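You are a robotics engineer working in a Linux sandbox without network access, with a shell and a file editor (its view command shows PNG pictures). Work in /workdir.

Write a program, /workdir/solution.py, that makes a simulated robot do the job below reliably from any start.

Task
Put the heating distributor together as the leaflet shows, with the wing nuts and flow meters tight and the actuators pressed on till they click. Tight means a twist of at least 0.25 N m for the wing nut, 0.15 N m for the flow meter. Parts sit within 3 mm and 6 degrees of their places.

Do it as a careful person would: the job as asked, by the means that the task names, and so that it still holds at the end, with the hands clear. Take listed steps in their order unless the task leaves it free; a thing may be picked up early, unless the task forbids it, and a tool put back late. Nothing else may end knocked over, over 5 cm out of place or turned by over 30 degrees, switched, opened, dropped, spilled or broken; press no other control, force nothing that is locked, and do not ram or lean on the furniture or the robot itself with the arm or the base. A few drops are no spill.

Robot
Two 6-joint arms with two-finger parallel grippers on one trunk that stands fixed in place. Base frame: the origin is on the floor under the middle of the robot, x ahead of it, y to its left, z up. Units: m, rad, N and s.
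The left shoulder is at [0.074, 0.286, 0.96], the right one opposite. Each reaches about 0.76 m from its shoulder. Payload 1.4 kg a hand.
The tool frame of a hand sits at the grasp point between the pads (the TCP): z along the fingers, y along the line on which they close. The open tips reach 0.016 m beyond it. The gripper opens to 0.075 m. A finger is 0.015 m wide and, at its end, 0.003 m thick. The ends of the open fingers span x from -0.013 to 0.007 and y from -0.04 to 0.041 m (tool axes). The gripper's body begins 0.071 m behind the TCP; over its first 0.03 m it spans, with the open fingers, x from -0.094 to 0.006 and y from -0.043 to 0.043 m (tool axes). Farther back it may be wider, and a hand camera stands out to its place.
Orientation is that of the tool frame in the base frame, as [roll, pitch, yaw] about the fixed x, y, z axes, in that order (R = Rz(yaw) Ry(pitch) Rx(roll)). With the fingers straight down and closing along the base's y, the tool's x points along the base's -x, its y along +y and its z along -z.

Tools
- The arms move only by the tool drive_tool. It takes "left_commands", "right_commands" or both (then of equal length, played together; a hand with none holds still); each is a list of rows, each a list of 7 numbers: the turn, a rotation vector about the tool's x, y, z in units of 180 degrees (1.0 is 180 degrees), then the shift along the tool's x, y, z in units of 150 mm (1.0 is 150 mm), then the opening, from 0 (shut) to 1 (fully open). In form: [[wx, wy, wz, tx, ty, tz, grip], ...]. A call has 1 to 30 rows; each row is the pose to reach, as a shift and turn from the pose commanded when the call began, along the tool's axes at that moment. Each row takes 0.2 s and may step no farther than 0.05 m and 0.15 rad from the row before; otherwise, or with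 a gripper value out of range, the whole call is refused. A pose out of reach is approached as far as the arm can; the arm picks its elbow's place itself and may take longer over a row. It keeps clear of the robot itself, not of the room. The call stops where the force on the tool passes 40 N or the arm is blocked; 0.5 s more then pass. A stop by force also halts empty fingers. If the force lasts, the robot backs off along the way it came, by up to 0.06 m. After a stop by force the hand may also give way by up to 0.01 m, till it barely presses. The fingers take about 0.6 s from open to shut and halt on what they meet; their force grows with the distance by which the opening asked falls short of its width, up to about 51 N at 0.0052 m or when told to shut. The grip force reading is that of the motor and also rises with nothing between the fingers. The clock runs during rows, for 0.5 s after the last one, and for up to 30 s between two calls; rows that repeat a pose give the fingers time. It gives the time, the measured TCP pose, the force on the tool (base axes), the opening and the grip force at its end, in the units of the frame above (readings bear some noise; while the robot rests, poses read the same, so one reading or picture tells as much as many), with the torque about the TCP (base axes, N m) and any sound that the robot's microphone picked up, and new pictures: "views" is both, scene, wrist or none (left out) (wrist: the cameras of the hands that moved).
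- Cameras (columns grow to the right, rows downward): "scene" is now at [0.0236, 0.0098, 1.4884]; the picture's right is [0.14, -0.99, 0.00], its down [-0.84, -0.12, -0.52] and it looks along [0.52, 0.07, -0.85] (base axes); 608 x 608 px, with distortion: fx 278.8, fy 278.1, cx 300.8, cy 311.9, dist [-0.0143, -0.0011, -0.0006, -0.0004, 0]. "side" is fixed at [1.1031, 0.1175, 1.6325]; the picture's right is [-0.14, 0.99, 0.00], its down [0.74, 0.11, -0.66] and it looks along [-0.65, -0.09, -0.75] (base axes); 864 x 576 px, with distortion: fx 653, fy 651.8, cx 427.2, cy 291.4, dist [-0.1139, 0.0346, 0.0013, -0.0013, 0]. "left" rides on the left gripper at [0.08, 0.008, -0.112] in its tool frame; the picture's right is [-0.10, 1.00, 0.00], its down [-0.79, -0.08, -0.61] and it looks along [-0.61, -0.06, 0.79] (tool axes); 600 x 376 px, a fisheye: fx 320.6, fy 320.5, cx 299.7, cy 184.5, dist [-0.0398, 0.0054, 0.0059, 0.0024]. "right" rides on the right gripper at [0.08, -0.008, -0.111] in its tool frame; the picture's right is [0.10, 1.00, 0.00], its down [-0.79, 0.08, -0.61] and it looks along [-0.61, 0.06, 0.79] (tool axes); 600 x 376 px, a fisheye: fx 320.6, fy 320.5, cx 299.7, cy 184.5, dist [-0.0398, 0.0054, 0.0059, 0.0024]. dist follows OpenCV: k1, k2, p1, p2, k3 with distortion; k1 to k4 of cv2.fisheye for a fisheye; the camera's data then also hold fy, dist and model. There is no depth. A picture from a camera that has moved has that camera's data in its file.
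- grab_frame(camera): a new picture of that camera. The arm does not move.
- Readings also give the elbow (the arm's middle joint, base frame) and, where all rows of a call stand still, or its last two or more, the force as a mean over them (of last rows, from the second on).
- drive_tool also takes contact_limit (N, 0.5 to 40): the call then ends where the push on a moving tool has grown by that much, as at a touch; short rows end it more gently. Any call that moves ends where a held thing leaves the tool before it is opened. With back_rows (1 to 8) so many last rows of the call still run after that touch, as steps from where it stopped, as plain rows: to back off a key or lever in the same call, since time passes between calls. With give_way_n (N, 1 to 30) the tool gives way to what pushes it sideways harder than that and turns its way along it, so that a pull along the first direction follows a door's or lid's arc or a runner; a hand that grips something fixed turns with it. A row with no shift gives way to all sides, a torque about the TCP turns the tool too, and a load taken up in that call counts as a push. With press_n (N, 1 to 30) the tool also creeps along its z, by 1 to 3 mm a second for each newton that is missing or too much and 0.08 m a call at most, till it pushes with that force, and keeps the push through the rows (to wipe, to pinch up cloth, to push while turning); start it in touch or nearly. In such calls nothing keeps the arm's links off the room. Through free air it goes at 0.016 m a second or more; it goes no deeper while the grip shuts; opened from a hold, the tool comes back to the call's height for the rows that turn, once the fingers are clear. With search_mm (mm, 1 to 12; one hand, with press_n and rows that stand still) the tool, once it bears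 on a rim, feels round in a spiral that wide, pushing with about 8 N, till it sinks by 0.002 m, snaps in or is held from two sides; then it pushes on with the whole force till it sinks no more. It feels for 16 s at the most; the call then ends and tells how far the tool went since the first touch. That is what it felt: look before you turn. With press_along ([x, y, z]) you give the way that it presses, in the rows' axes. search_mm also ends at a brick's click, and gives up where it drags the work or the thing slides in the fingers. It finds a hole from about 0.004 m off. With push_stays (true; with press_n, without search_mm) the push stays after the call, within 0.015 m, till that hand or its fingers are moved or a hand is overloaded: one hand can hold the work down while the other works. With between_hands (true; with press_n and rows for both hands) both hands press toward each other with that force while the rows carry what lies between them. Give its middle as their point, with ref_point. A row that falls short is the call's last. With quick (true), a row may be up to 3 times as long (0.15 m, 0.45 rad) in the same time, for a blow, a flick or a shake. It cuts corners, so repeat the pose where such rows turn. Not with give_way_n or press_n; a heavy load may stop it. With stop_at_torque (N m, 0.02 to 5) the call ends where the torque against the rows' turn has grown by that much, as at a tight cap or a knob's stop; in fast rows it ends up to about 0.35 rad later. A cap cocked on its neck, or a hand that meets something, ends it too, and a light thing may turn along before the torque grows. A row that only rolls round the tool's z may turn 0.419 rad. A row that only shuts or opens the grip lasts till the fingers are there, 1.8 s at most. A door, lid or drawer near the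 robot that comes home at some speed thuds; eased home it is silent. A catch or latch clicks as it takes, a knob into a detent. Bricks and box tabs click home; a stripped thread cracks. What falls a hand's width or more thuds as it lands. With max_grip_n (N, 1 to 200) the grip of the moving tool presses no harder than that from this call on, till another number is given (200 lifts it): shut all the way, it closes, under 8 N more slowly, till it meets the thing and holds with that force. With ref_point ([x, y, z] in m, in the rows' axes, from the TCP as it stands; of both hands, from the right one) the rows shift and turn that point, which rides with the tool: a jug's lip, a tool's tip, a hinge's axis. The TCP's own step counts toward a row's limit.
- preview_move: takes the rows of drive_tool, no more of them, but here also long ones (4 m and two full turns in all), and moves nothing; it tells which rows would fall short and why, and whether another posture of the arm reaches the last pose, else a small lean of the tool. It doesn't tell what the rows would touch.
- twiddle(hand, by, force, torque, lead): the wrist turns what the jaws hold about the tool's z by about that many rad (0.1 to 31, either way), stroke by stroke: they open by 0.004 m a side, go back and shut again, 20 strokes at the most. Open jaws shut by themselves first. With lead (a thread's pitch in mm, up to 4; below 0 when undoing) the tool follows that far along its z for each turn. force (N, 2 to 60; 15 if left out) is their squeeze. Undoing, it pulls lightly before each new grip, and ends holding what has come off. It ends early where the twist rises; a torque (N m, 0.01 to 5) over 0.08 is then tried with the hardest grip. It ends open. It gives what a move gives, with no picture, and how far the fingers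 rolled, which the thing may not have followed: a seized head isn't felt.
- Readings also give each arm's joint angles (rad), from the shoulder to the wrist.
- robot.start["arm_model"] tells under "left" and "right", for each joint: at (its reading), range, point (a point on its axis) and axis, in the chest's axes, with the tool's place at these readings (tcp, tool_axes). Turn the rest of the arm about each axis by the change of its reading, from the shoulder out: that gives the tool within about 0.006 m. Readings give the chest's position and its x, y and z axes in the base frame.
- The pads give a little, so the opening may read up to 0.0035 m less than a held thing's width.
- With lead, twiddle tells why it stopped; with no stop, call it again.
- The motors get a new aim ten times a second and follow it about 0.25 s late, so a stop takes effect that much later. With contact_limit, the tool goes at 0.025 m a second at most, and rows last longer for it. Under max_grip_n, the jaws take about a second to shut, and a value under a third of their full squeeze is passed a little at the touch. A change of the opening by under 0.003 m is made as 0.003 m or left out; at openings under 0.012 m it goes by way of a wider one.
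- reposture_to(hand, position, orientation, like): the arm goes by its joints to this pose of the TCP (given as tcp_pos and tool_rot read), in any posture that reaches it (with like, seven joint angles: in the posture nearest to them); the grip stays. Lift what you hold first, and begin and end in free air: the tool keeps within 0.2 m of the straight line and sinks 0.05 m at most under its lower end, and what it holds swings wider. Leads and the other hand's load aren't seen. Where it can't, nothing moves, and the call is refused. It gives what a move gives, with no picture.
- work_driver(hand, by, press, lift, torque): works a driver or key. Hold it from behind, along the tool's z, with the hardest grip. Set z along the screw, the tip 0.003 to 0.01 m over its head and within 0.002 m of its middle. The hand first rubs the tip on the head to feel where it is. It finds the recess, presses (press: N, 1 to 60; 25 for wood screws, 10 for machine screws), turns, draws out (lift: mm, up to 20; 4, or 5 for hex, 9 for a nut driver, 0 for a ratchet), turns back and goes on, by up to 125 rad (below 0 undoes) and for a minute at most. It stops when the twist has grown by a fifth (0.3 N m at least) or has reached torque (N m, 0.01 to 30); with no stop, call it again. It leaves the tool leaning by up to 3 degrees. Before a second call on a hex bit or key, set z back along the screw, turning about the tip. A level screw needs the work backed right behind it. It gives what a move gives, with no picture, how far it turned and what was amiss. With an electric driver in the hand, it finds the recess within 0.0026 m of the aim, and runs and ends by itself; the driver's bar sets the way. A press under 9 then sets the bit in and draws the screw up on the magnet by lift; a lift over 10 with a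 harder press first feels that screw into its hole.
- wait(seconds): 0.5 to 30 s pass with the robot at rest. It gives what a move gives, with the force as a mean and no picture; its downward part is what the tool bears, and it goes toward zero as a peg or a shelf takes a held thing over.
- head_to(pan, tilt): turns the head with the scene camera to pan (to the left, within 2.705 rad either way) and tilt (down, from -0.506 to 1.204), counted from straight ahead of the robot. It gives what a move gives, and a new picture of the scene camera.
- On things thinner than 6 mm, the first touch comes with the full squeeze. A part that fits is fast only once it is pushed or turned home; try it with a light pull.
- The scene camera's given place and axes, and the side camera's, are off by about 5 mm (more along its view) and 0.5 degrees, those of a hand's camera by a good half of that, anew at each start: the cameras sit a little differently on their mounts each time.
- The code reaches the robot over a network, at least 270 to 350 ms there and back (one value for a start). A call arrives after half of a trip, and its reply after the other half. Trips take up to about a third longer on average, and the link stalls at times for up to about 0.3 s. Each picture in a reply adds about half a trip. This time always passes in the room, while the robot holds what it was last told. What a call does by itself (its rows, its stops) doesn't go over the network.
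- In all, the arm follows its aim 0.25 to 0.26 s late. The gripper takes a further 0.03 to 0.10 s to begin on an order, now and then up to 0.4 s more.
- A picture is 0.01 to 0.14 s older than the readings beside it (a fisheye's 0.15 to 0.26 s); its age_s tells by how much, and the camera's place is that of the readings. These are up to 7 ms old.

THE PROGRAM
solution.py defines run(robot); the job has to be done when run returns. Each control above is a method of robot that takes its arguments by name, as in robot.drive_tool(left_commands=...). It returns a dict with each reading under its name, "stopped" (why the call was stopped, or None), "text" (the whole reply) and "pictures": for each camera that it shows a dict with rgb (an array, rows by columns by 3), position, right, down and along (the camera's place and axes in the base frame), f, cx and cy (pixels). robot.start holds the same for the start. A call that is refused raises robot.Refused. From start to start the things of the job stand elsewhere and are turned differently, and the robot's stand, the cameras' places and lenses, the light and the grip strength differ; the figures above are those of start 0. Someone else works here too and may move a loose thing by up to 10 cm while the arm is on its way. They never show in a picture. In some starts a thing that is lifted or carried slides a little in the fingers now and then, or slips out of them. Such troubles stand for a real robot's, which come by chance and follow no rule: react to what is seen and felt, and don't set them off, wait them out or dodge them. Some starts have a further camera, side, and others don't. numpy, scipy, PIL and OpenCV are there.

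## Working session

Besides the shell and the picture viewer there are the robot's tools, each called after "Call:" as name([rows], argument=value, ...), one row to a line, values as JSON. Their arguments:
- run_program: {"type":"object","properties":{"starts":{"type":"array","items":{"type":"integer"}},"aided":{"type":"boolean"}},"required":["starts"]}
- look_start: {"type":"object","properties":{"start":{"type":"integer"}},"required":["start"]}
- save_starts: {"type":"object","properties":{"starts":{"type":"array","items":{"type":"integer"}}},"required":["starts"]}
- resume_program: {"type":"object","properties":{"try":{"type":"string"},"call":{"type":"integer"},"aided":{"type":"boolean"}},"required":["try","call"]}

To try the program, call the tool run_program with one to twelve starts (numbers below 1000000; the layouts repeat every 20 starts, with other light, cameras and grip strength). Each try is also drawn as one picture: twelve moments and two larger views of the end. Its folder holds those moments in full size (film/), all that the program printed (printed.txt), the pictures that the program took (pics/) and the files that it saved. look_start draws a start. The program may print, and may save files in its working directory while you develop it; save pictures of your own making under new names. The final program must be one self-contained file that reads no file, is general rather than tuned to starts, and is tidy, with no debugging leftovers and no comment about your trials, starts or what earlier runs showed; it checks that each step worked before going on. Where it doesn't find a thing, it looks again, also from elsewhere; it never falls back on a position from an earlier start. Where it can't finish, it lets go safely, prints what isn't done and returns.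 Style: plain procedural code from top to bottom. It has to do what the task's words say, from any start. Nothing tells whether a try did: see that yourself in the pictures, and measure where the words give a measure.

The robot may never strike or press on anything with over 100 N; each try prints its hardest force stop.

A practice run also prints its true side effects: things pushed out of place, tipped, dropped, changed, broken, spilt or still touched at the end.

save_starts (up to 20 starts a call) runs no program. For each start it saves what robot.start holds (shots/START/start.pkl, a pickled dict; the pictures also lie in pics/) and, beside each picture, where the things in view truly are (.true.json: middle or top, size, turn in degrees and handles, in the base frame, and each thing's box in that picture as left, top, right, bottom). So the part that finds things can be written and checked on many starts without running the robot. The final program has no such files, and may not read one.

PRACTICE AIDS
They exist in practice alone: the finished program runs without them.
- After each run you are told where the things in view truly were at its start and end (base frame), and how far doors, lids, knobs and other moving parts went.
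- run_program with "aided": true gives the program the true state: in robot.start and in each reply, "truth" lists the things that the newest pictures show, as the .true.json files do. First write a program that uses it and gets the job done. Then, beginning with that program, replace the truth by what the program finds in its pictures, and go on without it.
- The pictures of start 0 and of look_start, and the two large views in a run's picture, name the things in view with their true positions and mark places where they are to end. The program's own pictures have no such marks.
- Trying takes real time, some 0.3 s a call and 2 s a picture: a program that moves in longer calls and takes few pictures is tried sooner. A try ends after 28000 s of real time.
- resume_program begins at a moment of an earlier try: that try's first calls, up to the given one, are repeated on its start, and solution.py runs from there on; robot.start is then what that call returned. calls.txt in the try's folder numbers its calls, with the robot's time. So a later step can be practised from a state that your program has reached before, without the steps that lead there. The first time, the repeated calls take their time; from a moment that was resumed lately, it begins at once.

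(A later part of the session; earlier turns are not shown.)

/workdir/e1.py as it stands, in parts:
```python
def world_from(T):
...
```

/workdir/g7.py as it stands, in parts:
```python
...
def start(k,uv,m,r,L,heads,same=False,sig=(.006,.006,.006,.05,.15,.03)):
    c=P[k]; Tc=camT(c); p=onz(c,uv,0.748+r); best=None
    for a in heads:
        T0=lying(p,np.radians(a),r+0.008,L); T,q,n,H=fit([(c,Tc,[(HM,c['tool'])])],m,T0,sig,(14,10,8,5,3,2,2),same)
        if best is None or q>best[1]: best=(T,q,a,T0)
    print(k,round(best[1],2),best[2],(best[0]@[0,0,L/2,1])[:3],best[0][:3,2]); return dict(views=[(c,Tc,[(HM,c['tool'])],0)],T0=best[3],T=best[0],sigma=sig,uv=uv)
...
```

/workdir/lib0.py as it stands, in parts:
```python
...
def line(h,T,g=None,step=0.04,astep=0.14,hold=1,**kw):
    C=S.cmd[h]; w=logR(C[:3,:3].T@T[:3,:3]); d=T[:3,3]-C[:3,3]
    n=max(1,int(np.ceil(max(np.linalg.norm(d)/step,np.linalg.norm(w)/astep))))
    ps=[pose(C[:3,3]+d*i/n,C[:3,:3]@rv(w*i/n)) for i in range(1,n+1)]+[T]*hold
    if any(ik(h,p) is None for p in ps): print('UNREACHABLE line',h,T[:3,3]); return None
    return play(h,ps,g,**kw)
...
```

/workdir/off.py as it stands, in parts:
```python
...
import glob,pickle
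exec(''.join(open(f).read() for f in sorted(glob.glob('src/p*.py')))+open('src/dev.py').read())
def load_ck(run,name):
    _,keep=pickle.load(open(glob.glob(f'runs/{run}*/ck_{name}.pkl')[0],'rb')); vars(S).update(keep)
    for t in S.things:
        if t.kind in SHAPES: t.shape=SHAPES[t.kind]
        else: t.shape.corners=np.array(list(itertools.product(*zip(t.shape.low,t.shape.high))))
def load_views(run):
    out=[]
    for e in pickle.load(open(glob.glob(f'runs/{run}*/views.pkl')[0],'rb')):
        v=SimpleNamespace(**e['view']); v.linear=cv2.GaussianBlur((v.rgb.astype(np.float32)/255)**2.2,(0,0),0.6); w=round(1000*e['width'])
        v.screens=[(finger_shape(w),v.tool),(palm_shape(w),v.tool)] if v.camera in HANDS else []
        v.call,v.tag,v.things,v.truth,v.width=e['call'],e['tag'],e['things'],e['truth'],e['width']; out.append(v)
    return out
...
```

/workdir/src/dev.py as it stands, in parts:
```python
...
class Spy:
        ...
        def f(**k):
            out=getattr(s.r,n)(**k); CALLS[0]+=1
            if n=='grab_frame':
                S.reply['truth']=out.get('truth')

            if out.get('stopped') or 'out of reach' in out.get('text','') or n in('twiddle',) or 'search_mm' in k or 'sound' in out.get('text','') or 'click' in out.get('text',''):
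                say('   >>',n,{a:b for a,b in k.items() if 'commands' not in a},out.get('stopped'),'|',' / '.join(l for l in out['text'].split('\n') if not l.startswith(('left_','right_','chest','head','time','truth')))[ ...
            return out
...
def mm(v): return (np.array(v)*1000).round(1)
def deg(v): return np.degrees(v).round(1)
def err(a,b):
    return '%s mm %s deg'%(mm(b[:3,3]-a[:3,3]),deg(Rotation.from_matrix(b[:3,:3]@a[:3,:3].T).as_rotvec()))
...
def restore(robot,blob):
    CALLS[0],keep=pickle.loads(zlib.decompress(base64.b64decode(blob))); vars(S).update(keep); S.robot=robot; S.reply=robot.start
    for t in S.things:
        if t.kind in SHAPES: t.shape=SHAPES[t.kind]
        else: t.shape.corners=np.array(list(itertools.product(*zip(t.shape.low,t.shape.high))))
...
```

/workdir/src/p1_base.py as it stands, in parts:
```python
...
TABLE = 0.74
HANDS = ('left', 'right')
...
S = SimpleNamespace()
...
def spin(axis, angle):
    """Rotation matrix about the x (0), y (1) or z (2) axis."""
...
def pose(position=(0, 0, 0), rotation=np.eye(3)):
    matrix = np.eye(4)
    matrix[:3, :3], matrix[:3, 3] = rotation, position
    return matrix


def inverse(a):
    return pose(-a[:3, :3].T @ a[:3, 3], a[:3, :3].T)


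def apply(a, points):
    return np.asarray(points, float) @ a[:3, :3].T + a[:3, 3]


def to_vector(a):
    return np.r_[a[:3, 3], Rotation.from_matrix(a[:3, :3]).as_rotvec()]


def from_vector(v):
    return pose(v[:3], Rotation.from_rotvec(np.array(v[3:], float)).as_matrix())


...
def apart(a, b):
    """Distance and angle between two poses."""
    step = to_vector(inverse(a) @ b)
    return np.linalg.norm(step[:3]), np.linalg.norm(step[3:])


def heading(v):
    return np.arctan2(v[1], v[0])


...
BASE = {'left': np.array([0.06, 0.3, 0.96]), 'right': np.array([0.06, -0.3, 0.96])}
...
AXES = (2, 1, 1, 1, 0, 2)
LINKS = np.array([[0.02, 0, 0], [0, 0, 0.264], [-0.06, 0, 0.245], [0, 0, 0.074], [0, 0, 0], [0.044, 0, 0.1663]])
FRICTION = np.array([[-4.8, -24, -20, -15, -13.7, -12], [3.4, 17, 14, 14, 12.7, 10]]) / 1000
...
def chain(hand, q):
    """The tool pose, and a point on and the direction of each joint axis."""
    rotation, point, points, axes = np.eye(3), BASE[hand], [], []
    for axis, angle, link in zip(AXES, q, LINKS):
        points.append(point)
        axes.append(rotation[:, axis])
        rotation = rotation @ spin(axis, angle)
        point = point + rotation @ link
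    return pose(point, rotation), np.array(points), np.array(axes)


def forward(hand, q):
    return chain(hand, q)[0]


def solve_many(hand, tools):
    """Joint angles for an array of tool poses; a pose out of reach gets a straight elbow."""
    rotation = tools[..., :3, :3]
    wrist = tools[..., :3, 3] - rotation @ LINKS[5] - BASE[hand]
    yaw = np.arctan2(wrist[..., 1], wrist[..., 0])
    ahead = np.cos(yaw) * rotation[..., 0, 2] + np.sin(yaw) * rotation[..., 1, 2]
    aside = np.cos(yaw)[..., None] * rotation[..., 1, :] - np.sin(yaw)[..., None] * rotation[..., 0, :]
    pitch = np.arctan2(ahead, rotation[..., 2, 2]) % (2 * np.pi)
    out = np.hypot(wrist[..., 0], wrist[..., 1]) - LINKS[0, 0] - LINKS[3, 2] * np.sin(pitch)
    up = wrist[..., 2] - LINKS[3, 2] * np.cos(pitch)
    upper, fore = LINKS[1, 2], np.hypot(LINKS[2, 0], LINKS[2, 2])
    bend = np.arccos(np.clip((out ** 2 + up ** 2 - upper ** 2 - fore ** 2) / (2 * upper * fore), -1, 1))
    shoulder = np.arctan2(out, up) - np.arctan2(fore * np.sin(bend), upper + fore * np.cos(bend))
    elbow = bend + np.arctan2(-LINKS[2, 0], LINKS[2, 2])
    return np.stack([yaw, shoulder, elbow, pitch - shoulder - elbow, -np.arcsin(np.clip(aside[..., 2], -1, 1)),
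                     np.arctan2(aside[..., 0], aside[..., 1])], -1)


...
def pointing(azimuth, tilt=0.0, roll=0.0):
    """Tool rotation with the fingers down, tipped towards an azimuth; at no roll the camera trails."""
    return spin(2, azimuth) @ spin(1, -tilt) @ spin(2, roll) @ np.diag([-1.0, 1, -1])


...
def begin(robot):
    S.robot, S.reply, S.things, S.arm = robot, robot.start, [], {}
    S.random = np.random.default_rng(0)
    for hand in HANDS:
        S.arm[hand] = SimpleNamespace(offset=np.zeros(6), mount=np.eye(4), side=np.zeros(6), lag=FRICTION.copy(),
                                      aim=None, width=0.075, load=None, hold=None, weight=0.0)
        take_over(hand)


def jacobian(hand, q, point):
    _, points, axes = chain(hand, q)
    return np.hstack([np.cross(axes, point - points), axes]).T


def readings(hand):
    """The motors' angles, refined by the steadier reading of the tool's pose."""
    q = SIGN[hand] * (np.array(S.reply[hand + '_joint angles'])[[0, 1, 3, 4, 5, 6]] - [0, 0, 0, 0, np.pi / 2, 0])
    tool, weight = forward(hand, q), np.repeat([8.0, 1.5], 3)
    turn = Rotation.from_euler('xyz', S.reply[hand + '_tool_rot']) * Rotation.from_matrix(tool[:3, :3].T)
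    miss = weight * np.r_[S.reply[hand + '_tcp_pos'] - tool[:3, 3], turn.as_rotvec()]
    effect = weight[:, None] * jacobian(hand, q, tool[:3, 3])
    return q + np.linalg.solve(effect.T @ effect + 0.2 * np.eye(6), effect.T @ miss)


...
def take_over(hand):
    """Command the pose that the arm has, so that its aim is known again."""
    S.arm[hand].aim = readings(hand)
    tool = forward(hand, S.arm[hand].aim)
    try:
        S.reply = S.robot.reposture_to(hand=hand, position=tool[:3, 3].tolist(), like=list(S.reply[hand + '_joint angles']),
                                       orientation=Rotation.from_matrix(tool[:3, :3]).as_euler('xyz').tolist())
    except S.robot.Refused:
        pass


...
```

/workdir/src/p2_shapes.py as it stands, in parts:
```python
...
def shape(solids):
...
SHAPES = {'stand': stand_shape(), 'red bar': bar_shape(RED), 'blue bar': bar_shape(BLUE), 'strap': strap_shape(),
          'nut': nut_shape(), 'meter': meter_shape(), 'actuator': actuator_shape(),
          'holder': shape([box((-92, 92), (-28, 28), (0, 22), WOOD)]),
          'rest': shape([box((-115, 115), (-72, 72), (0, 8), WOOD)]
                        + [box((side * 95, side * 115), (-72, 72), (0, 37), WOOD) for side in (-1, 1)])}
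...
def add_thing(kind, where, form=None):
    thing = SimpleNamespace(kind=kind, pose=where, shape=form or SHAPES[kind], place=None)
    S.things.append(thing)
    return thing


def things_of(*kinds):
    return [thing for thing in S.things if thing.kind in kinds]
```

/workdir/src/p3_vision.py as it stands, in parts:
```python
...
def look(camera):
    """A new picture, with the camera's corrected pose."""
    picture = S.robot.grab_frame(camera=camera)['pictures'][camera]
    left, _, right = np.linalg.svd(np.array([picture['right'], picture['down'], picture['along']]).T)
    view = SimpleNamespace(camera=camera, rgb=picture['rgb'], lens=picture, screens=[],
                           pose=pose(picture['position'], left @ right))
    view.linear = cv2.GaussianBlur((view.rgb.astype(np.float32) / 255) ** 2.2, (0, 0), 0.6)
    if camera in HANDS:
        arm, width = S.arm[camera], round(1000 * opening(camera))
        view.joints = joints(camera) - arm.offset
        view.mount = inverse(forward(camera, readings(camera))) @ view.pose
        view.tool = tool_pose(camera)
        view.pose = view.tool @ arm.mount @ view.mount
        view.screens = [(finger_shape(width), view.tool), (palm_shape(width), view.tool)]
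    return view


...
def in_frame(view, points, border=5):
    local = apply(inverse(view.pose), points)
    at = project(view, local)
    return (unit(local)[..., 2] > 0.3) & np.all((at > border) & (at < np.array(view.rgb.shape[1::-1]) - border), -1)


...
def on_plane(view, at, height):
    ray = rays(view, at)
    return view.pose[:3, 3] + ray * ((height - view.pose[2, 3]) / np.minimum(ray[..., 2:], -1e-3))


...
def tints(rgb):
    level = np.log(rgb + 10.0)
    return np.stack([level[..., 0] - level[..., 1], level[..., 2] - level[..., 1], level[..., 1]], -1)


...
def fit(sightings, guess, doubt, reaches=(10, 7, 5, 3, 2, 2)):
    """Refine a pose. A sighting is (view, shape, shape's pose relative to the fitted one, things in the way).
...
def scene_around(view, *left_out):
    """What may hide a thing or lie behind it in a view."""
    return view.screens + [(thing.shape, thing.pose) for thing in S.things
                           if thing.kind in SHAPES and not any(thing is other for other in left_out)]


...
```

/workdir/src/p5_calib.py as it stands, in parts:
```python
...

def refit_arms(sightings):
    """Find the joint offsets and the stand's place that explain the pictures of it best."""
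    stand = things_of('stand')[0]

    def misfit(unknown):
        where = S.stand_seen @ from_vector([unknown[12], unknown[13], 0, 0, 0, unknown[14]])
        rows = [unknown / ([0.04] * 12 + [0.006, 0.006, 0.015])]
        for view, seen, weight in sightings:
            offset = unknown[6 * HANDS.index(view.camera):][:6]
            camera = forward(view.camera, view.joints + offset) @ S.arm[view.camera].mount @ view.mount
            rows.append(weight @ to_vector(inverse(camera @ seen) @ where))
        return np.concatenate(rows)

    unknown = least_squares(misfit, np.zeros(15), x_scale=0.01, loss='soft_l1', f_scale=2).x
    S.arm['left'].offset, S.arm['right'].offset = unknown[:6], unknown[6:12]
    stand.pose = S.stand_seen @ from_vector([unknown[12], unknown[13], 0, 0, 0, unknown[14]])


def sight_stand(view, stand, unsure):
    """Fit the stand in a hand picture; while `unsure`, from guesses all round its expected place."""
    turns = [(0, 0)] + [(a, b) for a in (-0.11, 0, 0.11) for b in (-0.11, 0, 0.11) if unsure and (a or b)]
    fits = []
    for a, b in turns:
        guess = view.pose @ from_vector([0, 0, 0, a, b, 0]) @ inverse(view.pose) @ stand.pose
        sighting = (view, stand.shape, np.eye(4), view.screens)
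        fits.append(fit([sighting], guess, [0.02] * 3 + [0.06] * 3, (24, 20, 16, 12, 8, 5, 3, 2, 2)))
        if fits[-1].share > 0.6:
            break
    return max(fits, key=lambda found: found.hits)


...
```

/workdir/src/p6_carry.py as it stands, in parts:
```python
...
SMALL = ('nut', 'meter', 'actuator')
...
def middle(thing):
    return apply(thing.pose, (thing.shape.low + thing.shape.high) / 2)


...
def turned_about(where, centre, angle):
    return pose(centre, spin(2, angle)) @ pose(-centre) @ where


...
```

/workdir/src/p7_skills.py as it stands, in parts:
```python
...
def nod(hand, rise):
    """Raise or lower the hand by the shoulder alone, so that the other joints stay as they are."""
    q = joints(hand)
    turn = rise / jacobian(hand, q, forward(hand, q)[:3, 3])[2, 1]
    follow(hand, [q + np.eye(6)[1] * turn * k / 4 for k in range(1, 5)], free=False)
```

```bash
cd /workdir; cat > c6.py <<'EOF'
from off import *
D=pickle.load(open('c5.pkl','rb'))
def grav(hand,q):
    tool,pts,ax=chain(hand,q); tau=np.zeros(6)
    for m,p,n in((1.3,(pts[1]+pts[2])/2,2),(1.0,(pts[2]+pts[3])/2,3),(.45,pts[4],4),(.9,apply(tool,(-.044,0,-.11)),6),(.15,apply(tool,(.07,0,-.12)),6)):
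        tau[:n]+=-9.81*m*np.cross(ax,p-pts)[:n,2]
    return tau
def fk(hand,q,dl,base):
    R=Rotation.from_rotvec(base[3:]).as_matrix(); p=BASE[hand]+base[:3]
    for axis,a,l in zip(AXES,q,LINKS+dl):
        R=R@spin(axis,a); p=p+R@l
    return pose(p,R)
sig=dict(off=[.04]*6,comp=[1e-6,.003,.003,.03,.03,.05],base=[.01]*3+[1e-6]*3,tilt=[.01]*2,link=[.003]*18,mount=[.002]*3+[.005]*3,scale=[.02]*6)
def solve(s,hand,use):
    true,sight=D[s]; sight=[a for a in sight if a[0]==hand]; G=[grav(hand,a[1]) for a in sight]
    sd=np.concatenate([sig[k] for k in use]); 
    def un(u):
        P={k:np.zeros(len(v)) for k,v in sig.items()}; i=0
        for k in use: P[k]=(u*sd)[i:i+len(sig[k])]; i+=len(sig[k])
        return P
    def res(u,raw=False):
        P=un(u); out=[]; b=P['base'].copy(); b[3:5]+=P['tilt']
        for (h,q,m,seen,w),g in zip(sight,G):
            e=to_vector(inverse(fk(h,q*(1+P['scale'])+P['off']+P['comp']*g,P['link'].reshape(6,3),b)@from_vector(P['mount'])@m@seen)@true)
            out.append(e if raw else w@e)
        return np.array(out) if raw else np.r_[u,np.concatenate(out)]
    r=least_squares(res,np.zeros(len(sd))); e=res(r.x,True)
    return 2*r.cost,np.sqrt((e**2).mean(0)),un(r.x)
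if __name__=='__main__':
  for use in(['off'],['off','comp'],['off','base'],['off','base','tilt'],['off','link'],['off','mount'],['off','scale'],['off','comp','base','tilt']):
    R=[solve(s,h,use) for s in D for h in HANDS]
    print(use,np.array([r[0] for r in R]).round(0).astype(int),mm(np.mean([r[1] for r in R],0)))
    k=use[-1]
    if k!='link':print('    ',k,mm(np.mean([r[2][k] for r in R],0)),mm(np.std([r[2][k] for r in R],0)))
EOF
python3 c6.py
```

```text
['off'] [ 15  53 505  30  33  43  39  39  34  26 184  99  36  57  71  25  31  40  56  33] [1.8 1.7 1.3 6.1 5.2 4.1]
     off [ -0.7  -0.5   4.4  -0.1   5.2 -12.8] [14.4 32.6 43.6 52.4 24.4 50.8]
['off', 'comp'] [ 13  46 202  27  23  37  31  29  23  23  61  89  27  37  28  18  22  34  33  31] [1.3 1.2 0.8 6.2 5.2 3.9]
     comp [ 0.   0.9 -0.1  2.2 10.3 -7.4] [ 0.   1.1  1.3 15.7 22.1  7.5]
['off', 'base'] [14 25 49 29 11 23 17 34 11 26 12 48 20 16 11 24 11 14 20 32] [1.  1.  0.6 3.6 3.7 3.4]
     base [-2.9 -0.5  1.6 -0.  -0.  -0. ] [10.6  4.5  1.6  0.   0.   0. ]
['off', 'base', 'tilt'] [13 16 47 26 11 22 17 33  9 21 12 42 19 15 11 20 11 14 20 23] [1.  0.9 0.5 3.2 3.6 2.9]
     tilt [-2.6 -4.7] [4.5 4.5]
['off', 'link'] [ 7 22 65 19 13 24 15 25 10 18 30 34  9 16 11 17 13 14 17 17] [0.8 0.6 0.4 3.6 3.7 3.5]
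['off', 'mount'] [  9  43 431  21  26  33  28  17  29  17 171  57  16  42  56  17  26  30  44  17] [1.3 1.2 1.2 5.1 5.  4. ]
     mount [-0.1  0.3  0.1 -1.3 -3.6 -0.3] [1.3 0.7 1.9 2.3 5.5 0.8]
['off', 'scale'] [ 12  37 162  27  19  36  22  23  21  22  42  70  27  32  28  21  20  33  28  28] [1.2 1.1 0.7 5.3 4.3 4.6]
     scale [ 9.3  4.1 -1.6 -2.   4.9 -1.1] [11.9  6.1 11.9  7.4  8.   1.1]
['off', 'comp', 'base', 'tilt'] [11 16 38 21  9 20 15 23  9 16 11 33 19 14  9 13 10 12 14 19] [0.9 0.8 0.4 3.1 3.2 2.4]
     tilt [-1.7 -8.2] [3.8 5.1]
```

```bash
cd /workdir; cat > t.py <<'EOF'
from c6 import *
import c6
sig['base']=[.03]*3+[1e-6]*3
for s in D:
    print(s,D[s][0][:2,3],deg(heading(D[s][0][:3,0])))
    for h in HANDS:
        c,e,P=solve(s,h,['off','base']); print('   ',h,round(c),mm(P['base'][:3]),mm(P['off']))
EOF
python3 t.py; python3 - <<'EOF'
import pickle,numpy as np
for s in (2,10):
    d=pickle.load(open(f'/workdir/shots/{s}/start.pkl','rb')); print(d['chest position'],d['chest axes']); print(d['arm_model']['left'] if s==2 else '')
EOF
```

```text
100 [0.54 0.06] -90.0
    left 14 [-1.8 -2.3  0.3] [ 14.5  11.2  -4.9   1.1  13.6 -36.8]
    right 24 [-11.    4.7   1.4] [ -3.2  -0.8   5.3 -36.5  10.2 -99. ]
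102 [0.55  0.205] 98.0
    left 40 [-30.6   6.1   5.5] [ -11.7   18.6  -16.2 -111.8   -1.7   17.4]
    right 29 [-0.7  0.2 -0.9] [-14.4  17.8 -10.8  19.1 -26.6  44.2]
104 [0.562 0.156] 180.0
    left 10 [-10.8  -8.9   1.9] [ 15.   -5.7   5.8 -29.4  -3.   51. ]
    right 22 [11.9 -4.6 -2.9] [   7.9   13.9  -21.8   59.8    9.9 -106.6]
107 [0.617 0.106] -79.0
    left 16 [ -0.5 -12.4   3.8] [ 14.3  11.2   0.9  12.2 -18.3  31.6]
    right 34 [-4.9  1.6  1. ] [ 11.1   4.6  -3.  -17.4  50.9 -43.1]
108 [ 0.572 -0.01 ] -95.0
    left 11 [ 7.5 -1.9  0. ] [ 4.3  4.6  1.1 40.3 -8.9 35.2]
    right 26 [ 1.2 -0.   0.8] [-11.3   1.5  11.    3.5  -3.5  52.8]
110 [0.493 0.242] -89.0
    left 8 [-20.5  -3.6   3. ] [ 17.8   8.  -11.2 -69.5  29.2  24.2]
    right 46 [11.2  6.1  1.7] [-13.7  15.7   3.5  56.4  10.4 -75.3]
112 [0.494 0.139] 1.0
    left 19 [-9.1 -9.   2.6] [ 18.1   0.2   5.1 -30.7  -5.2  40. ]
    right 14 [-16.    4.2   1.2] [  7.4   0.2   2.  -49.4  52.1 -22.8]
115 [0.594 0.155] -107.0
    left 10 [-11.6  -0.7   2.6] [ 12.2  10.3  -9.4 -38.7  19.5 -37.6]
    right 23 [ 2.2 -1.5  1.8] [ -7.6  17.1 -10.8  14.2 -19.8 -62.7]
116 [0.64 0.13] 84.0
    left 10 [6.6 3.2 4.2] [ 3.1 11.9  0.8 19.6 33.  60.9]
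    right 14 [7.  0.4 2.7] [-7.9 13.6 -9.3 59.3 -4.6 -1.9]
119 [0.59 0.11] -90.0
    left 19 [9.2 4.2 1.4] [ -3.2   4.8  -1.2  50.   -1.5 -14. ]
    right 32 [-1.6  2.9  1.3] [-19.8  18.1 -11.3  13.1 -30.  -69.8]
[0.0, -0.0001, 0.9601] [[1.0, -0.0002, 0.0], [0.0002, 1.0, 0.0], [0.0, 0.0, 1.0]]
{'at': [0.56008, 0.31015, 0.0, 1.52751, 1.32383, 1.58336, 0.55327], 'range': [[-2.58309, 3.01942], [-1.53589, 2.05949], [0.0, 0.0], [0.03491, 3.05433], [-1.53589, 1.53589], [0.03491, 3.10669], [-2.05949, 2.05949]], 'point': [[0.06, 0.3, -0.0409], [0.0769, 0.2894, 0.0], [0.0769, 0.2894, 0.0], [0.1452, 0.2466, 0.2514], [0.3588, 0.1126, 0.2447], [0.391, 0.0924, 0.1699], [0.3572, 0.1142, 0.1354]], 'axis': [[0.0, 0.0, -1.0], [0.5312, 0.8472, 0.0], [0.0, 0.0, 0.0], [0.5312, 0.8472, 0.0], [0.5312, 0.8472, 0.0], [0.8471, -0.5311, -0.0199], [0.0102, -0.0212, 0.9997]], 'slides': [False, False, False, False, False, False, False], 'tcp': [0.3119, 0.1172, 0.0049], 'tool_axes': [[-0.9999, 0.0067, 0.0103], [0.0069, 0.9998, 0.0212], [-0.0102, 0.0212, -0.9997]]}
[-0.0001, 0.0001, 0.96] [[1.0, -0.0002, 0.0], [0.0002, 1.0, 0.0], [0.0, 0.0, 1.0]]
```

```bash
cd /workdir; cat > t.py <<'EOF'
from c6 import *
import c6
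sig['base']=[.03]*3+[1e-6]*3; sig['off']=[.015,.012,.012,.05,.035,.06]
S.arm={h:SimpleNamespace(offset=np.zeros(6)) for h in HANDS}
A=[];B=[]
for s in D:
    for h in HANDS:
        c,e,P=solve(s,h,['off','base']); A.append(P['off']); B.append(P['base'][:3])
        out=[]
        for d in((.3,0,.05),(.4,0,-.15)):
            q=solve_many(h,pose(BASE[h]+d,pointing(0))); out.append(mm(fk(h,q+P['off'],0,P['base'])[:3,3]-forward(h,q)[:3,3]))
        print(s,h,round(c),mm(P['base'][:3]),mm(P['off']),*out)
A=np.array(A);B=np.array(B); K=np.linalg.lstsq(np.c_[A[:,3:],np.ones(20)],B,rcond=None)[0]; print(K.T, mm((B-np.c_[A[:,3:],np.ones(20)]@K).std(0)))
EOF
python3 t.py
```

```text
100 left 15 [-0.6 -1.2 -0.5] [ 11.2   7.8  -2.5   2.   12.5 -39.7] [-0.1 -1.7 -2.1] [-1.4 -0.6 -2.9]
100 right 21 [-11.3   4.7   1.6] [ -3.7   0.3   4.  -36.4  10.  -99.6] [-3.2 -2.4 -0.8] [-3.7 -2.8 -0.7]
102 left 40 [-29.7   5.    4.4] [  -9.6   12.2   -9.3 -112.8   -1.    19.3] [ 0.1  2.8 -0.6] [-1.1  1.9 -1.9]
102 right 30 [ 1.2  0.1 -3.6] [-12.    8.1  -3.4  21.1 -25.5  46. ] [-2.7  2.8 -4.1] [-3.8  1.7 -4.9]
104 left 10 [-11.   -7.6   2.5] [ 12.3  -2.7   3.  -29.5  -3.8  48.6] [-4.6 -1.   1.5] [-4.5  0.2  1.8]
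104 right 19 [12.4 -2.7 -5.2] [   6.     3.4  -11.6   59.8    9.1 -108.1] [ 0.9 -7.2 -0.7] [ 1.7 -6.6 -1.2]
107 left 17 [  0.3 -11.5   2.5] [ 12.2   7.5   2.1  14.5 -19.   29.9] [-3.3 -3.4  0.8] [-5.  -2.2  0. ]
107 right 34 [-5.2  2.4  0.6] [  9.6   2.7  -1.  -17.7  50.2 -44.3] [-0.5 -5.  -0.4] [-0.9 -4.  -0.7]
108 left 10 [ 7.8 -1.9 -0.8] [ 3.9  2.8  1.  42.2 -9.1 35. ] [-2.4  2.3  0.3] [-3.1  2.7  0.1]
108 right 26 [ 1.5 -0.9  0.8] [-9.4  2.5  9.2  4.5 -2.7 54.5] [-1.3 -0.8 -1.6] [-3.  -1.8 -1.7]
110 left 9 [-19.8  -2.7   3. ] [ 15.3   5.3  -6.7 -71.7  28.5  21.9] [-0.8 -1.6  0.4] [-1.  -0.1 -0.2]
110 right 45 [12.   6.1 -0.6] [-12.6  10.6   3.1  61.4  10.8 -74.6] [-2.7 -2.5 -0.8] [-5.2 -3.8 -1.8]
112 left 19 [-8.8 -7.4  2.5] [ 14.2   1.    3.3 -29.7  -6.2  36.4] [-2.3 -0.4  0.3] [-2.9  1.   0.3]
112 right 14 [-16.7   4.9   1.3] [  5.5   0.6   1.7 -49.5  51.3 -24.4] [-5.1 -3.  -0.8] [-5.4 -2.4 -0.9]
115 left 11 [-10.8   0.3   2. ] [  9.9   6.4  -5.3 -39.4  18.8 -39.7] [ 0.2 -1.5 -0.2] [-0.4 -0.5 -1. ]
115 right 24 [ 3.1 -1.2  0.3] [ -7.   10.9  -5.5  14.7 -19.5 -62.5] [ 1.3 -2.8 -1. ] [-0.2 -3.5 -2.1]
116 left 10 [6.9 3.  3.2] [ 3.4  8.8  2.1 21.  33.3 61.2] [2.  1.1 1.4] [-0.   1.5  0.5]
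116 right 14 [8.2 0.3 0.6] [-6.7  6.3 -3.9 60.9 -4.1 -0.9] [-5.2 -1.   2.8] [-6.  -1.6  2.1]
119 left 19 [9.4 4.  1. ] [ -3.    3.3  -0.7  50.8  -1.4 -13.8] [-2.5  2.8  2.7] [-3.   2.5  2.4]
119 right 33 [ 0.3  2.8 -1.2] [-17.5   8.2  -3.7  15.  -29.  -68.1] [-2.  -0.6 -2.1] [-3.2 -2.3 -3. ]
[[ 0.2423  0.0193  0.004  -0.0024]
 [ 0.0005  0.0656 -0.031  -0.0009]
 [-0.0263  0.0138  0.0155  0.0008]] [1.7 3.9 1.5]
```

```bash
cd /workdir; cat > t.py <<'EOF'
from c6 import *
import c6
sig['base']=[.03]*3+[1e-6]*3; sig['off']=[.015,.012,.012,.05,.035,.06]; sig['comp']=[1e-6,.01,.01,.1,.1,.2]; sig['tilt']=[.02]*2; sig['link']=[.005]*18
keys=[(s,h) for s in D for h in HANDS]
# linearise each arm round its own solution, then solve jointly
def lin(s,h):
    c,e,P0=solve(s,h,['off','base']); true,sight=D[s]; sight=[a for a in sight if a[0]==h]; G=[grav(h,a[1]) for a in sight]
    def res(P):
        b=P['base'].copy(); b[3:5]+=P['tilt']
        return np.concatenate([w@to_vector(inverse(fk(h,q*(1+P['scale'])+P['off']+P['comp']*g,P['link'].reshape(6,3),b)@from_vector(P['mount'])@m@seen)@true) for (_,q,m,seen,w),g in zip(sight,G)])
    r0=res(P0); J={}
    for k in sig:
        cols=[]
        for i in range(len(sig[k])):
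            P={a:b.copy() for a,b in P0.items()}; P[k][i]+=1e-5; cols.append((res(P)-r0)/1e-5)
        J[k]=np.array(cols).T
    return r0-J['off']@P0['off']-J['base']@P0['base'],J
L=[lin(*k) for k in keys]
def joint(own,shared):
    no=sum(len(sig[k]) for k in own); ns=sum(len(sig[k]) for k in shared); rows=[];rhs=[]
    for i,(r,J) in enumerate(L):
        M=np.zeros((len(r),20*no+ns)); M[:,i*no:(i+1)*no]=np.hstack([J[k]*sig[k] for k in own])
        if ns: M[:,20*no:]=np.hstack([J[k]*sig[k] for k in shared])
        rows.append(M); rhs.append(-r)
    M=np.vstack(rows); b=np.concatenate(rhs); u=np.linalg.solve(M.T@M+np.eye(M.shape[1]),M.T@b)
    print(own,shared,'res %.0f prior %.0f'%(((M@u-b)**2).sum(),u@u),'evid %.0f'%(((M@u-b)**2).sum()+u@u+np.linalg.slogdet(M.T@M+np.eye(M.shape[1]))[1]),mm(u[20*no:]*np.concatenate([sig[k] for k in shared])) if ns else '')
joint(['off','base'],[])
for k in('comp','tilt','link','scale','mount'): joint(['off','base'],[k])
joint(['off','base'],['comp','tilt'])
joint(['off','base'],['comp','mount'])
sig['scale']=[.01]*6; sig['link']=[.001]*18; sig['mount']=[.001]*3+[.003]*3; sig['tilt']=[.004]*2
for k in('tilt','link','scale','mount'): joint(['off','base',k],['comp'])
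EOF
python3 t.py
```

```text
['off', 'base'] [] res 354 prior 63 evid 1369 
['off', 'base'] ['comp'] res 331 prior 59 evid 1379 [ 0.   0.5 -0.3  2.7  8.3 -8.7]
['off', 'base'] ['tilt'] res 327 prior 68 evid 1357 [-4.6 -6.1]
['off', 'base'] ['link'] res 306 prior 59 evid 1366 [-2.5  0.1  0.   2.2  0.1  1.8 -0.1  0.1  0.8  0.1  0.1  0.4  0.1  0.8  0.2 -0.7  0.4  0.2]
['off', 'base'] ['scale'] res 317 prior 64 evid 1368 [ 9.6  4.5  0.4 -1.3  7.7 -1.2]
['off', 'base'] ['mount'] res 276 prior 64 evid 1313 [-0.1  0.2 -0.1 -1.  -4.3 -1.4]
['off', 'base'] ['comp', 'tilt'] res 257 prior 57 evid 1311 [  0.    1.1  -0.    5.9  20.7   2.5  -1.1 -19.3]
['off', 'base'] ['comp', 'mount'] res 269 prior 58 evid 1336 [ 0.   0.6 -0.6  3.5  1.5 -6.5 -0.   0.2  0.  -1.2 -4.3 -1.4]
['off', 'base', 'tilt'] ['comp'] res 299 prior 72 evid 1369 [ 0.   0.5 -0.2  2.8  9.7 -7.4]
['off', 'base', 'link'] ['comp'] res 213 prior 85 evid 1367 [ 0.   0.5 -0.2  3.4  6.7 -9.6]
['off', 'base', 'scale'] ['comp'] res 243 prior 70 evid 1509 [  0.    0.5  -0.7   6.7  16.7 -63.3]
['off', 'base', 'mount'] ['comp'] res 175 prior 93 evid 1338 [ 0.   0.5 -0.3  3.5  4.1 -8.1]
```

```bash
cd /workdir; python3 - <<'EOF'
import re
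p='src/p1_base.py'; s=open(p).read()
s=s.replace("np.eye(3), BASE[hand], [], []","np.eye(3), BASE[hand] + S.arm[hand].shift, [], []")
s=s.replace("""    return chain(hand, q)[0]

""","""    return chain(hand, q)[0]


def as_read(hand, q):
    \"\"\"The tool pose that the robot itself reckons from its motors' angles.\"\"\"
    return pose(-S.arm[hand].shift) @ forward(hand, q)

""")
s=s.replace("rotation @ LINKS[5] - BASE[hand]","rotation @ LINKS[5] - BASE[hand] - S.arm[hand].shift")
s=s.replace("SimpleNamespace(offset=np.zeros(6), mount=np.eye(4), side=np.zeros(6), lag=FRICTION.copy(),\n                                      aim=None,","SimpleNamespace(offset=np.zeros(6), shift=np.zeros(3), mount=np.eye(4), side=np.zeros(6),\n                                      lag=FRICTION.copy(), aim=None,")
s=s.replace("tool, weight = forward(hand, q), np.repeat([8.0, 1.5], 3)","tool, weight = as_read(hand, q), np.repeat([8.0, 1.5], 3)")
s=s.replace("jacobian(hand, q, tool[:3, 3])\n    return q + np.linalg.solve","jacobian(hand, q, forward(hand, q)[:3, 3])\n    return q + np.linalg.solve")
s=s.replace("    tool = forward(hand, S.arm[hand].aim)\n","    tool = as_read(hand, S.arm[hand].aim)\n")
open(p,'w').write(s)
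p='src/p3_vision.py'; s=open(p).read()
s=s.replace("inverse(forward(camera, readings(camera)))","inverse(as_read(camera, readings(camera)))")
open(p,'w').write(s)
p='src/p5_calib.py'; s=open(p).read()
a=s.index("def refit_arms"); b=s.index("def sight_stand")
s=s[:a]+'''def refit_arms(sightings):
    """Find each arm's joint offsets and base shift, and the stand's place, that explain the pictures of it best."""
    stand = things_of('stand')[0]
    spread = np.r_[np.tile([0.015, 0.012, 0.012, 0.06, 0.04, 0.07, 0.003, 0.003, 0.003], 2), 0.008, 0.008, 0.015]
    usual = np.array([0, 0.3, 1.6, 1.24, 0, 0])

    def misfit(unknown):
        values = unknown * spread
        for hand, own in zip(HANDS, values[:18].reshape(2, 9)):
            S.arm[hand].offset = own[:6]
            S.arm[hand].shift = own[6:] + (forward(hand, usual) - forward(hand, usual + own[:6]))[:3, 3]
        stand.pose = S.stand_seen @ from_vector([values[18], values[19], 0, 0, 0, values[20]])
        rows = [unknown]
        for view, seen, weight in sightings:
            arm = S.arm[view.camera]
            camera = forward(view.camera, view.joints + arm.offset) @ arm.mount @ view.mount
            rows.append(weight @ to_vector(inverse(camera @ seen) @ stand.pose))
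        return np.concatenate(rows)

    misfit(least_squares(misfit, np.zeros(21), loss='soft_l1', f_scale=2).x)


'''+s[b:]
open(p,'w').write(s)
p='off.py'; s=open(p).read()
s=s.replace("vars(S).update(keep)\n","vars(S).update(keep)\n    for a in S.arm.values(): a.shift=getattr(a,'shift',np.zeros(3))\n")
open(p,'w').write(s)
p='src/dev.py'; s=open(p).read()
s=s.replace("S.reply=robot.start\n","S.reply=robot.start\n    for a in S.arm.values(): a.shift=getattr(a,'shift',np.zeros(3))\n")
open(p,'w').write(s)
EOF
cat > c7.py <<'EOF'
# recalibrate run 024 offline with the new model and store corrected views
from off import *
D=pickle.load(open('c5.pkl','rb')); OUT={}
for s in D:
    run='024_start%d'%s; load_ck(run,'cal'); true,sight=D[s]
    sg=[(SimpleNamespace(camera=h,joints=q,mount=inverse(S.arm[h].mount)@m),seen,w) for h,q,m,seen,w in sight]
    t=time.time(); refit_arms(sg); st=things_of('stand')[0]; print(s,err(true,st.pose),round(time.time()-t,2))
    OUT[s]={h:(S.arm[h].offset,S.arm[h].shift,S.arm[h].mount) for h in HANDS},st.pose
pickle.dump(OUT,open('c7.pkl','wb'))
EOF
python3 c7.py
```

```text
100 [1.7 2.2 0. ] mm [0.  0.  0.1] deg 0.25
102 [ 0.2 -1.5  0. ] mm [0.  0.  0.4] deg 0.35
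104 [3.5 2.2 0. ] mm [ 0.   0.  -0.5] deg 0.32
107 [3.  2.3 0. ] mm [ 0.   0.  -0.4] deg 0.25
108 [ 2.4 -0.7  0. ] mm [0. 0. 0.] deg 0.23
110 [1.3 2.1 0. ] mm [0.  0.  0.1] deg 0.29
112 [3.6 1.6 0. ] mm [ 0.   0.  -0.1] deg 0.22
115 [-0.2  1.7  0. ] mm [ 0.   0.  -0.1] deg 0.28
116 [1.2 1.7 0. ] mm [0.  0.  0.4] deg 0.29
119 [ 2.3 -0.6  0. ] mm [0.  0.  0.2] deg 0.26
```

```bash
cd /workdir; cat > ds.py <<'EOF'
# dataset of run 024 with corrected camera poses; python3 ds.py refits the things
from off import *
exec(open('e1.py').read())
CAL=pickle.load(open('c7.pkl','rb')); STARTS=list(CAL)
def load(s):
    run='024_start%d'%s; load_ck(run,'cal'); V=load_views(run); arms,st=CAL[s]
    for h in HANDS: S.arm[h].offset,S.arm[h].shift,S.arm[h].mount=arms[h]
    for v in V:
        if v.camera in HANDS:
            v.tool=forward(v.camera,v.joints+S.arm[v.camera].offset); v.pose=v.tool@S.arm[v.camera].mount@v.mount; v.screens=[(f,v.tool) for f,_ in v.screens]
    return V,st
def load_fitted(s):
    V,st=load(s); S.things=[]
    for k,P in pickle.load(open('ds.pkl','rb'))[s]: add_thing(k,P)
    return V
if __name__=='__main__':
  OUT={}
  for s in STARTS:
    V,st=load(s); d=st@inverse(S.stand_seen); seen={}
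    for v in V[:3]:
        for t in v.truth: seen[t['name'],tuple(t['centre'])]=t
    S.things=[]; world_from(seen.values()); S.things=[t for t in S.things if t.kind in SHAPES]
    for t in S.things: t.pose=d@t.pose
    H=[v for v in V if v.camera in HANDS]; line=[]
    for t in S.things:
        if t.kind=='stand': continue
        vs=sorted([v for v in H if in_frame(v,middle(t),30)],key=lambda v:np.linalg.norm(v.pose[:3,3]-middle(t)))[:6]
        if not vs: line.append(t.kind+' unseen'); continue
        G=[t.pose]
        if t.kind in SMALL: G.append(turned_about(t.pose,middle(t),np.pi))
        if t.kind=='blue bar' and s in(112,115): G=[pose(middle(t)*[1,1,0]+Z*(TABLE+.03),t.pose[:3,:3]@spin(0,a)) for a in(1.57,-1.57)]
        F=[fit([(v,t.shape,np.eye(4),scene_around(v,t)) for v in vs],g,[.004]*3+[.1]*3,(10,7,5,3,2,2)) for g in G]
        k=np.argmax([f.hits for f in F]); line.append('%s %d %.2f %.0f'%(t.kind[:4],k,F[k].share,1000*apart(G[k],F[k].pose)[0])); t.pose=F[k].pose
    print(s,' | '.join(line)); OUT[s]=[(t.kind,t.pose) for t in S.things]
  pickle.dump(OUT,open('ds.pkl','wb'))
EOF
time python3 ds.py
```

```text
100 red  0 0.60 5 | blue 0 0.46 3 | stra 0 0.53 5 | stra 0 0.45 4 | nut 0 0.34 1 | nut 0 0.30 3 | mete 0 0.08 7 | actu 0 0.16 8 | mete 0 0.16 4 | actu 0 0.12 6 | mete 1 0.09 6 | actu 0 0.12 4 | rest 0 1.00 0
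102 red  0 0.41 4 | blue 0 0.42 5 | stra 0 0.56 4 | stra 0 0.48 2 | nut 0 0.53 2 | nut 0 0.51 4 | mete 0 0.10 8 | actu 0 0.11 10 | mete 1 0.15 5 | actu 0 0.14 12 | mete 0 0.11 6 | actu 1 0.14 6 | rest 0 0.33 0
104 red  0 0.54 3 | blue 0 0.36 8 | stra 0 0.41 2 | stra 0 0.34 5 | nut 0 0.59 4 | nut 0 0.76 5 | mete 0 0.13 10 | actu 1 0.10 5 | mete 1 0.09 6 | actu 0 0.22 8 | mete 1 0.16 7 | actu 1 0.12 12 | rest 0 0.53 1
107 red  0 0.48 1 | blue 0 0.47 5 | stra 0 0.59 3 | stra 0 0.53 4 | nut 0 0.44 5 | nut 0 0.47 6 | mete 1 0.10 6 | actu 0 0.19 9 | mete 0 0.30 5 | actu 0 0.08 13 | mete 0 0.32 3 | actu 1 0.17 8 | rest 0 0.44 1
108 red  0 0.51 5 | blue 0 0.52 5 | stra 0 0.46 4 | stra 0 0.46 2 | nut 0 0.47 4 | nut 0 0.39 4 | mete 1 0.20 2 | actu 1 0.14 7 | mete 0 0.09 5 | actu 0 0.22 4 | mete 0 0.14 8 | actu 0 0.15 9 | rest 0 0.50 0
110 red  0 0.52 1 | blue 0 0.47 3 | stra 0 0.48 2 | stra 0 0.35 6 | nut 0 0.30 12 | nut 0 0.60 6 | mete 1 0.52 1 | actu 0 0.07 8 | mete 1 0.09 4 | actu 0 0.09 4 | mete 0 0.10 4 | actu 1 0.16 1 | rest 0 0.50 0
112 red  0 0.38 4 | blue 1 0.08 3 | stra 0 0.62 2 | stra 0 0.43 5 | nut 0 0.47 4 | nut 0 0.46 3 | mete 0 0.17 6 | actu 0 0.14 6 | mete 1 0.11 6 | actu 0 0.09 6 | mete 1 0.10 8 | actu 0 0.14 5 | rest 0 0.00 0
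115 red  0 0.55 5 | blue 1 0.32 8 | stra 0 0.57 1 | stra 0 0.44 2 | nut 0 0.47 2 | nut 0 0.74 3 | mete 0 0.66 2 | actu 1 0.19 7 | mete 1 0.11 7 | actu 0 0.17 7 | mete 0 0.07 6 | actu 1 0.22 7 | rest 0 0.29 1
116 red  0 0.57 3 | blue 0 0.56 3 | stra 0 0.56 2 | stra 0 0.44 1 | nut 0 0.56 4 | nut 0 0.53 4 | mete 0 0.16 7 | actu 1 0.11 7 | mete 1 0.58 1 | actu 1 0.14 8 | mete 0 0.00 0 | actu 0 0.00 0 | rest 0 1.00 0
119 red  0 0.43 5 | blue 0 0.44 5 | stra 0 0.42 3 | stra 0 0.41 9 | nut 0 0.51 4 | nut 0 0.46 4 | mete 1 0.11 6 | actu 1 0.15 3 | mete 0 0.08 5 | actu 0 0.15 8 | mete 1 0.12 6 | actu 0 0.16 8 | rest 0 0.65 0
real	0m37.355s
user	0m52.667s
sys	0m0.204s
```

```bash
cd /workdir; sed -i 's/if t.kind in SMALL: G.append(turned_about(t.pose,middle(t),np.pi))/if t.kind in SMALL[1:]:\n            G=[turned_about(t.pose,middle(t),a) for a in np.arange(0,6.2,np.pi\/10)]; G=[fit([(v,t.shape,np.eye(4),v.screens) for v in vs[:3]],g,[.003]*3+[.1]*3,(6,4,3)) for g in G]; G=[max(G,key=lambda f:f.hits).pose]/' ds.py; time python3 ds.py | sed 's/red.*nut 0 [0-9. ]*|//'
cat > t.py <<'EOF'
from ds import *
for s in STARTS[:6]:
    V=load_fitted(s); st=things_of('stand')[0].pose[:3,3]
    for cam in('scene','left','right'):
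        T=[]
        for v in V:
            if v.camera!=cam: continue
            at=np.stack(np.meshgrid(np.arange(4,v.rgb.shape[1],8),np.arange(4,v.rgb.shape[0],8)),-1).reshape(-1,2)
            p=on_plane(v,at,TABLE); ok=(abs(p[:,0]-st[0]+.05)<.17)&(abs(p[:,1]-st[1])<.35)
            t=tints(v.rgb[at[ok,1],at[ok,0]]); t=t[(t[:,0]>.03)&(t[:,0]<.45)&(t[:,1]<-.15)&(t[:,1]>-.65)]
            T.append(np.median(t,0))
        print(s,cam,np.mean(T,0).round(2),np.std(T,0).round(3),np.min(T,0)[2].round(2),np.max(T,0)[2].round(2))
EOF
python3 t.py
```

```text
100  mete 0 0.47 1 | actu 0 0.48 1 | mete 0 0.73 1 | actu 0 0.40 1 | mete 0 0.42 1 | actu 0 0.48 4 | rest 0 1.00 0
102  mete 0 0.40 1 | actu 0 0.65 6 | mete 0 0.64 1 | actu 0 0.57 3 | mete 0 0.43 0 | actu 0 0.54 0 | rest 0 0.33 0
104  mete 0 0.44 2 | actu 0 0.75 1 | mete 0 0.54 3 | actu 0 0.70 1 | mete 0 0.57 2 | actu 0 0.41 7 | rest 0 0.53 1
107  mete 0 0.23 1 | actu 0 0.46 1 | mete 0 0.30 0 | actu 0 0.28 6 | mete 0 0.33 0 | actu 0 0.59 5 | rest 0 0.44 1
108  mete 0 0.21 2 | actu 0 0.43 2 | mete 0 0.33 3 | actu 0 0.48 10 | mete 0 0.39 3 | actu 0 0.35 3 | rest 0 0.50 0
110  mete 0 0.53 0 | actu 0 0.36 3 | mete 0 0.28 7 | actu 0 0.36 1 | mete 0 0.28 5 | actu 0 0.31 3 | rest 0 0.50 0
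112  mete 0 0.83 0 | actu 0 0.48 2 | mete 0 0.65 1 | actu 0 0.35 1 | mete 0 0.49 1 | actu 0 0.71 0 | rest 0 0.00 0
115  mete 0 0.65 0 | actu 0 0.58 0 | mete 0 0.49 4 | actu 0 0.95 1 | mete 0 0.55 2 | actu 0 0.47 5 | rest 0 0.29 1
116  mete 0 0.68 1 | actu 0 0.50 3 | mete 0 0.58 0 | actu 0 0.47 5 | mete 0 0.00 0 | actu 0 0.00 0 | rest 0 1.00 0
119  mete 0 0.47 3 | actu 0 0.59 0 | mete 0 0.34 3 | actu 0 0.51 1 | mete 0 0.37 4 | actu 0 0.32 7 | rest 0 0.65 0
100 scene [ 0.11 -0.22  4.72] [0.001 0.004 0.018] 4.7 4.74
100 left [ 0.15 -0.23  4.6 ] [0.015 0.023 0.1  ] 4.34 4.71
100 right [ 0.1  -0.22  4.75] [0.012 0.02  0.028] 4.71 4.79
102 scene [ 0.13 -0.25  4.83] [0.002 0.003 0.013] 4.82 4.85
102 left [ 0.17 -0.25  4.77] [0.01  0.014 0.081] 4.57 4.88
102 right [ 0.14 -0.22  4.78] [0.007 0.011 0.083] 4.61 4.93
104 scene [ 0.12 -0.22  4.84] [0.001 0.002 0.02 ] 4.81 4.86
104 left [ 0.13 -0.21  4.79] [0.02  0.02  0.137] 4.42 4.96
104 right [ 0.1  -0.23  4.92] [0.007 0.011 0.051] 4.81 5.01
107 scene [ 0.14 -0.21  4.8 ] [0.001 0.001 0.028] 4.77 4.84
107 left [ 0.13 -0.19  4.76] [0.013 0.017 0.126] 4.44 4.89
107 right [ 0.12 -0.19  4.79] [0.016 0.022 0.056] 4.66 4.9
108 scene [ 0.07 -0.2   4.92] [0.002 0.004 0.024] 4.91 4.96
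108 left [ 0.12 -0.23  4.93] [0.006 0.013 0.122] 4.64 5.06
108 right [ 0.13 -0.22  4.85] [0.012 0.02  0.059] 4.73 4.96
110 scene [ 0.1  -0.2   4.75] [0.004 0.008 0.023] 4.73 4.78
110 left [ 0.15 -0.21  4.62] [0.02  0.022 0.153] 4.32 4.81
110 right [ 0.1  -0.19  4.81] [0.007 0.012 0.166] 4.5 5.04
real	0m49.947s
user	1m6.090s
sys	0m0.156s
```

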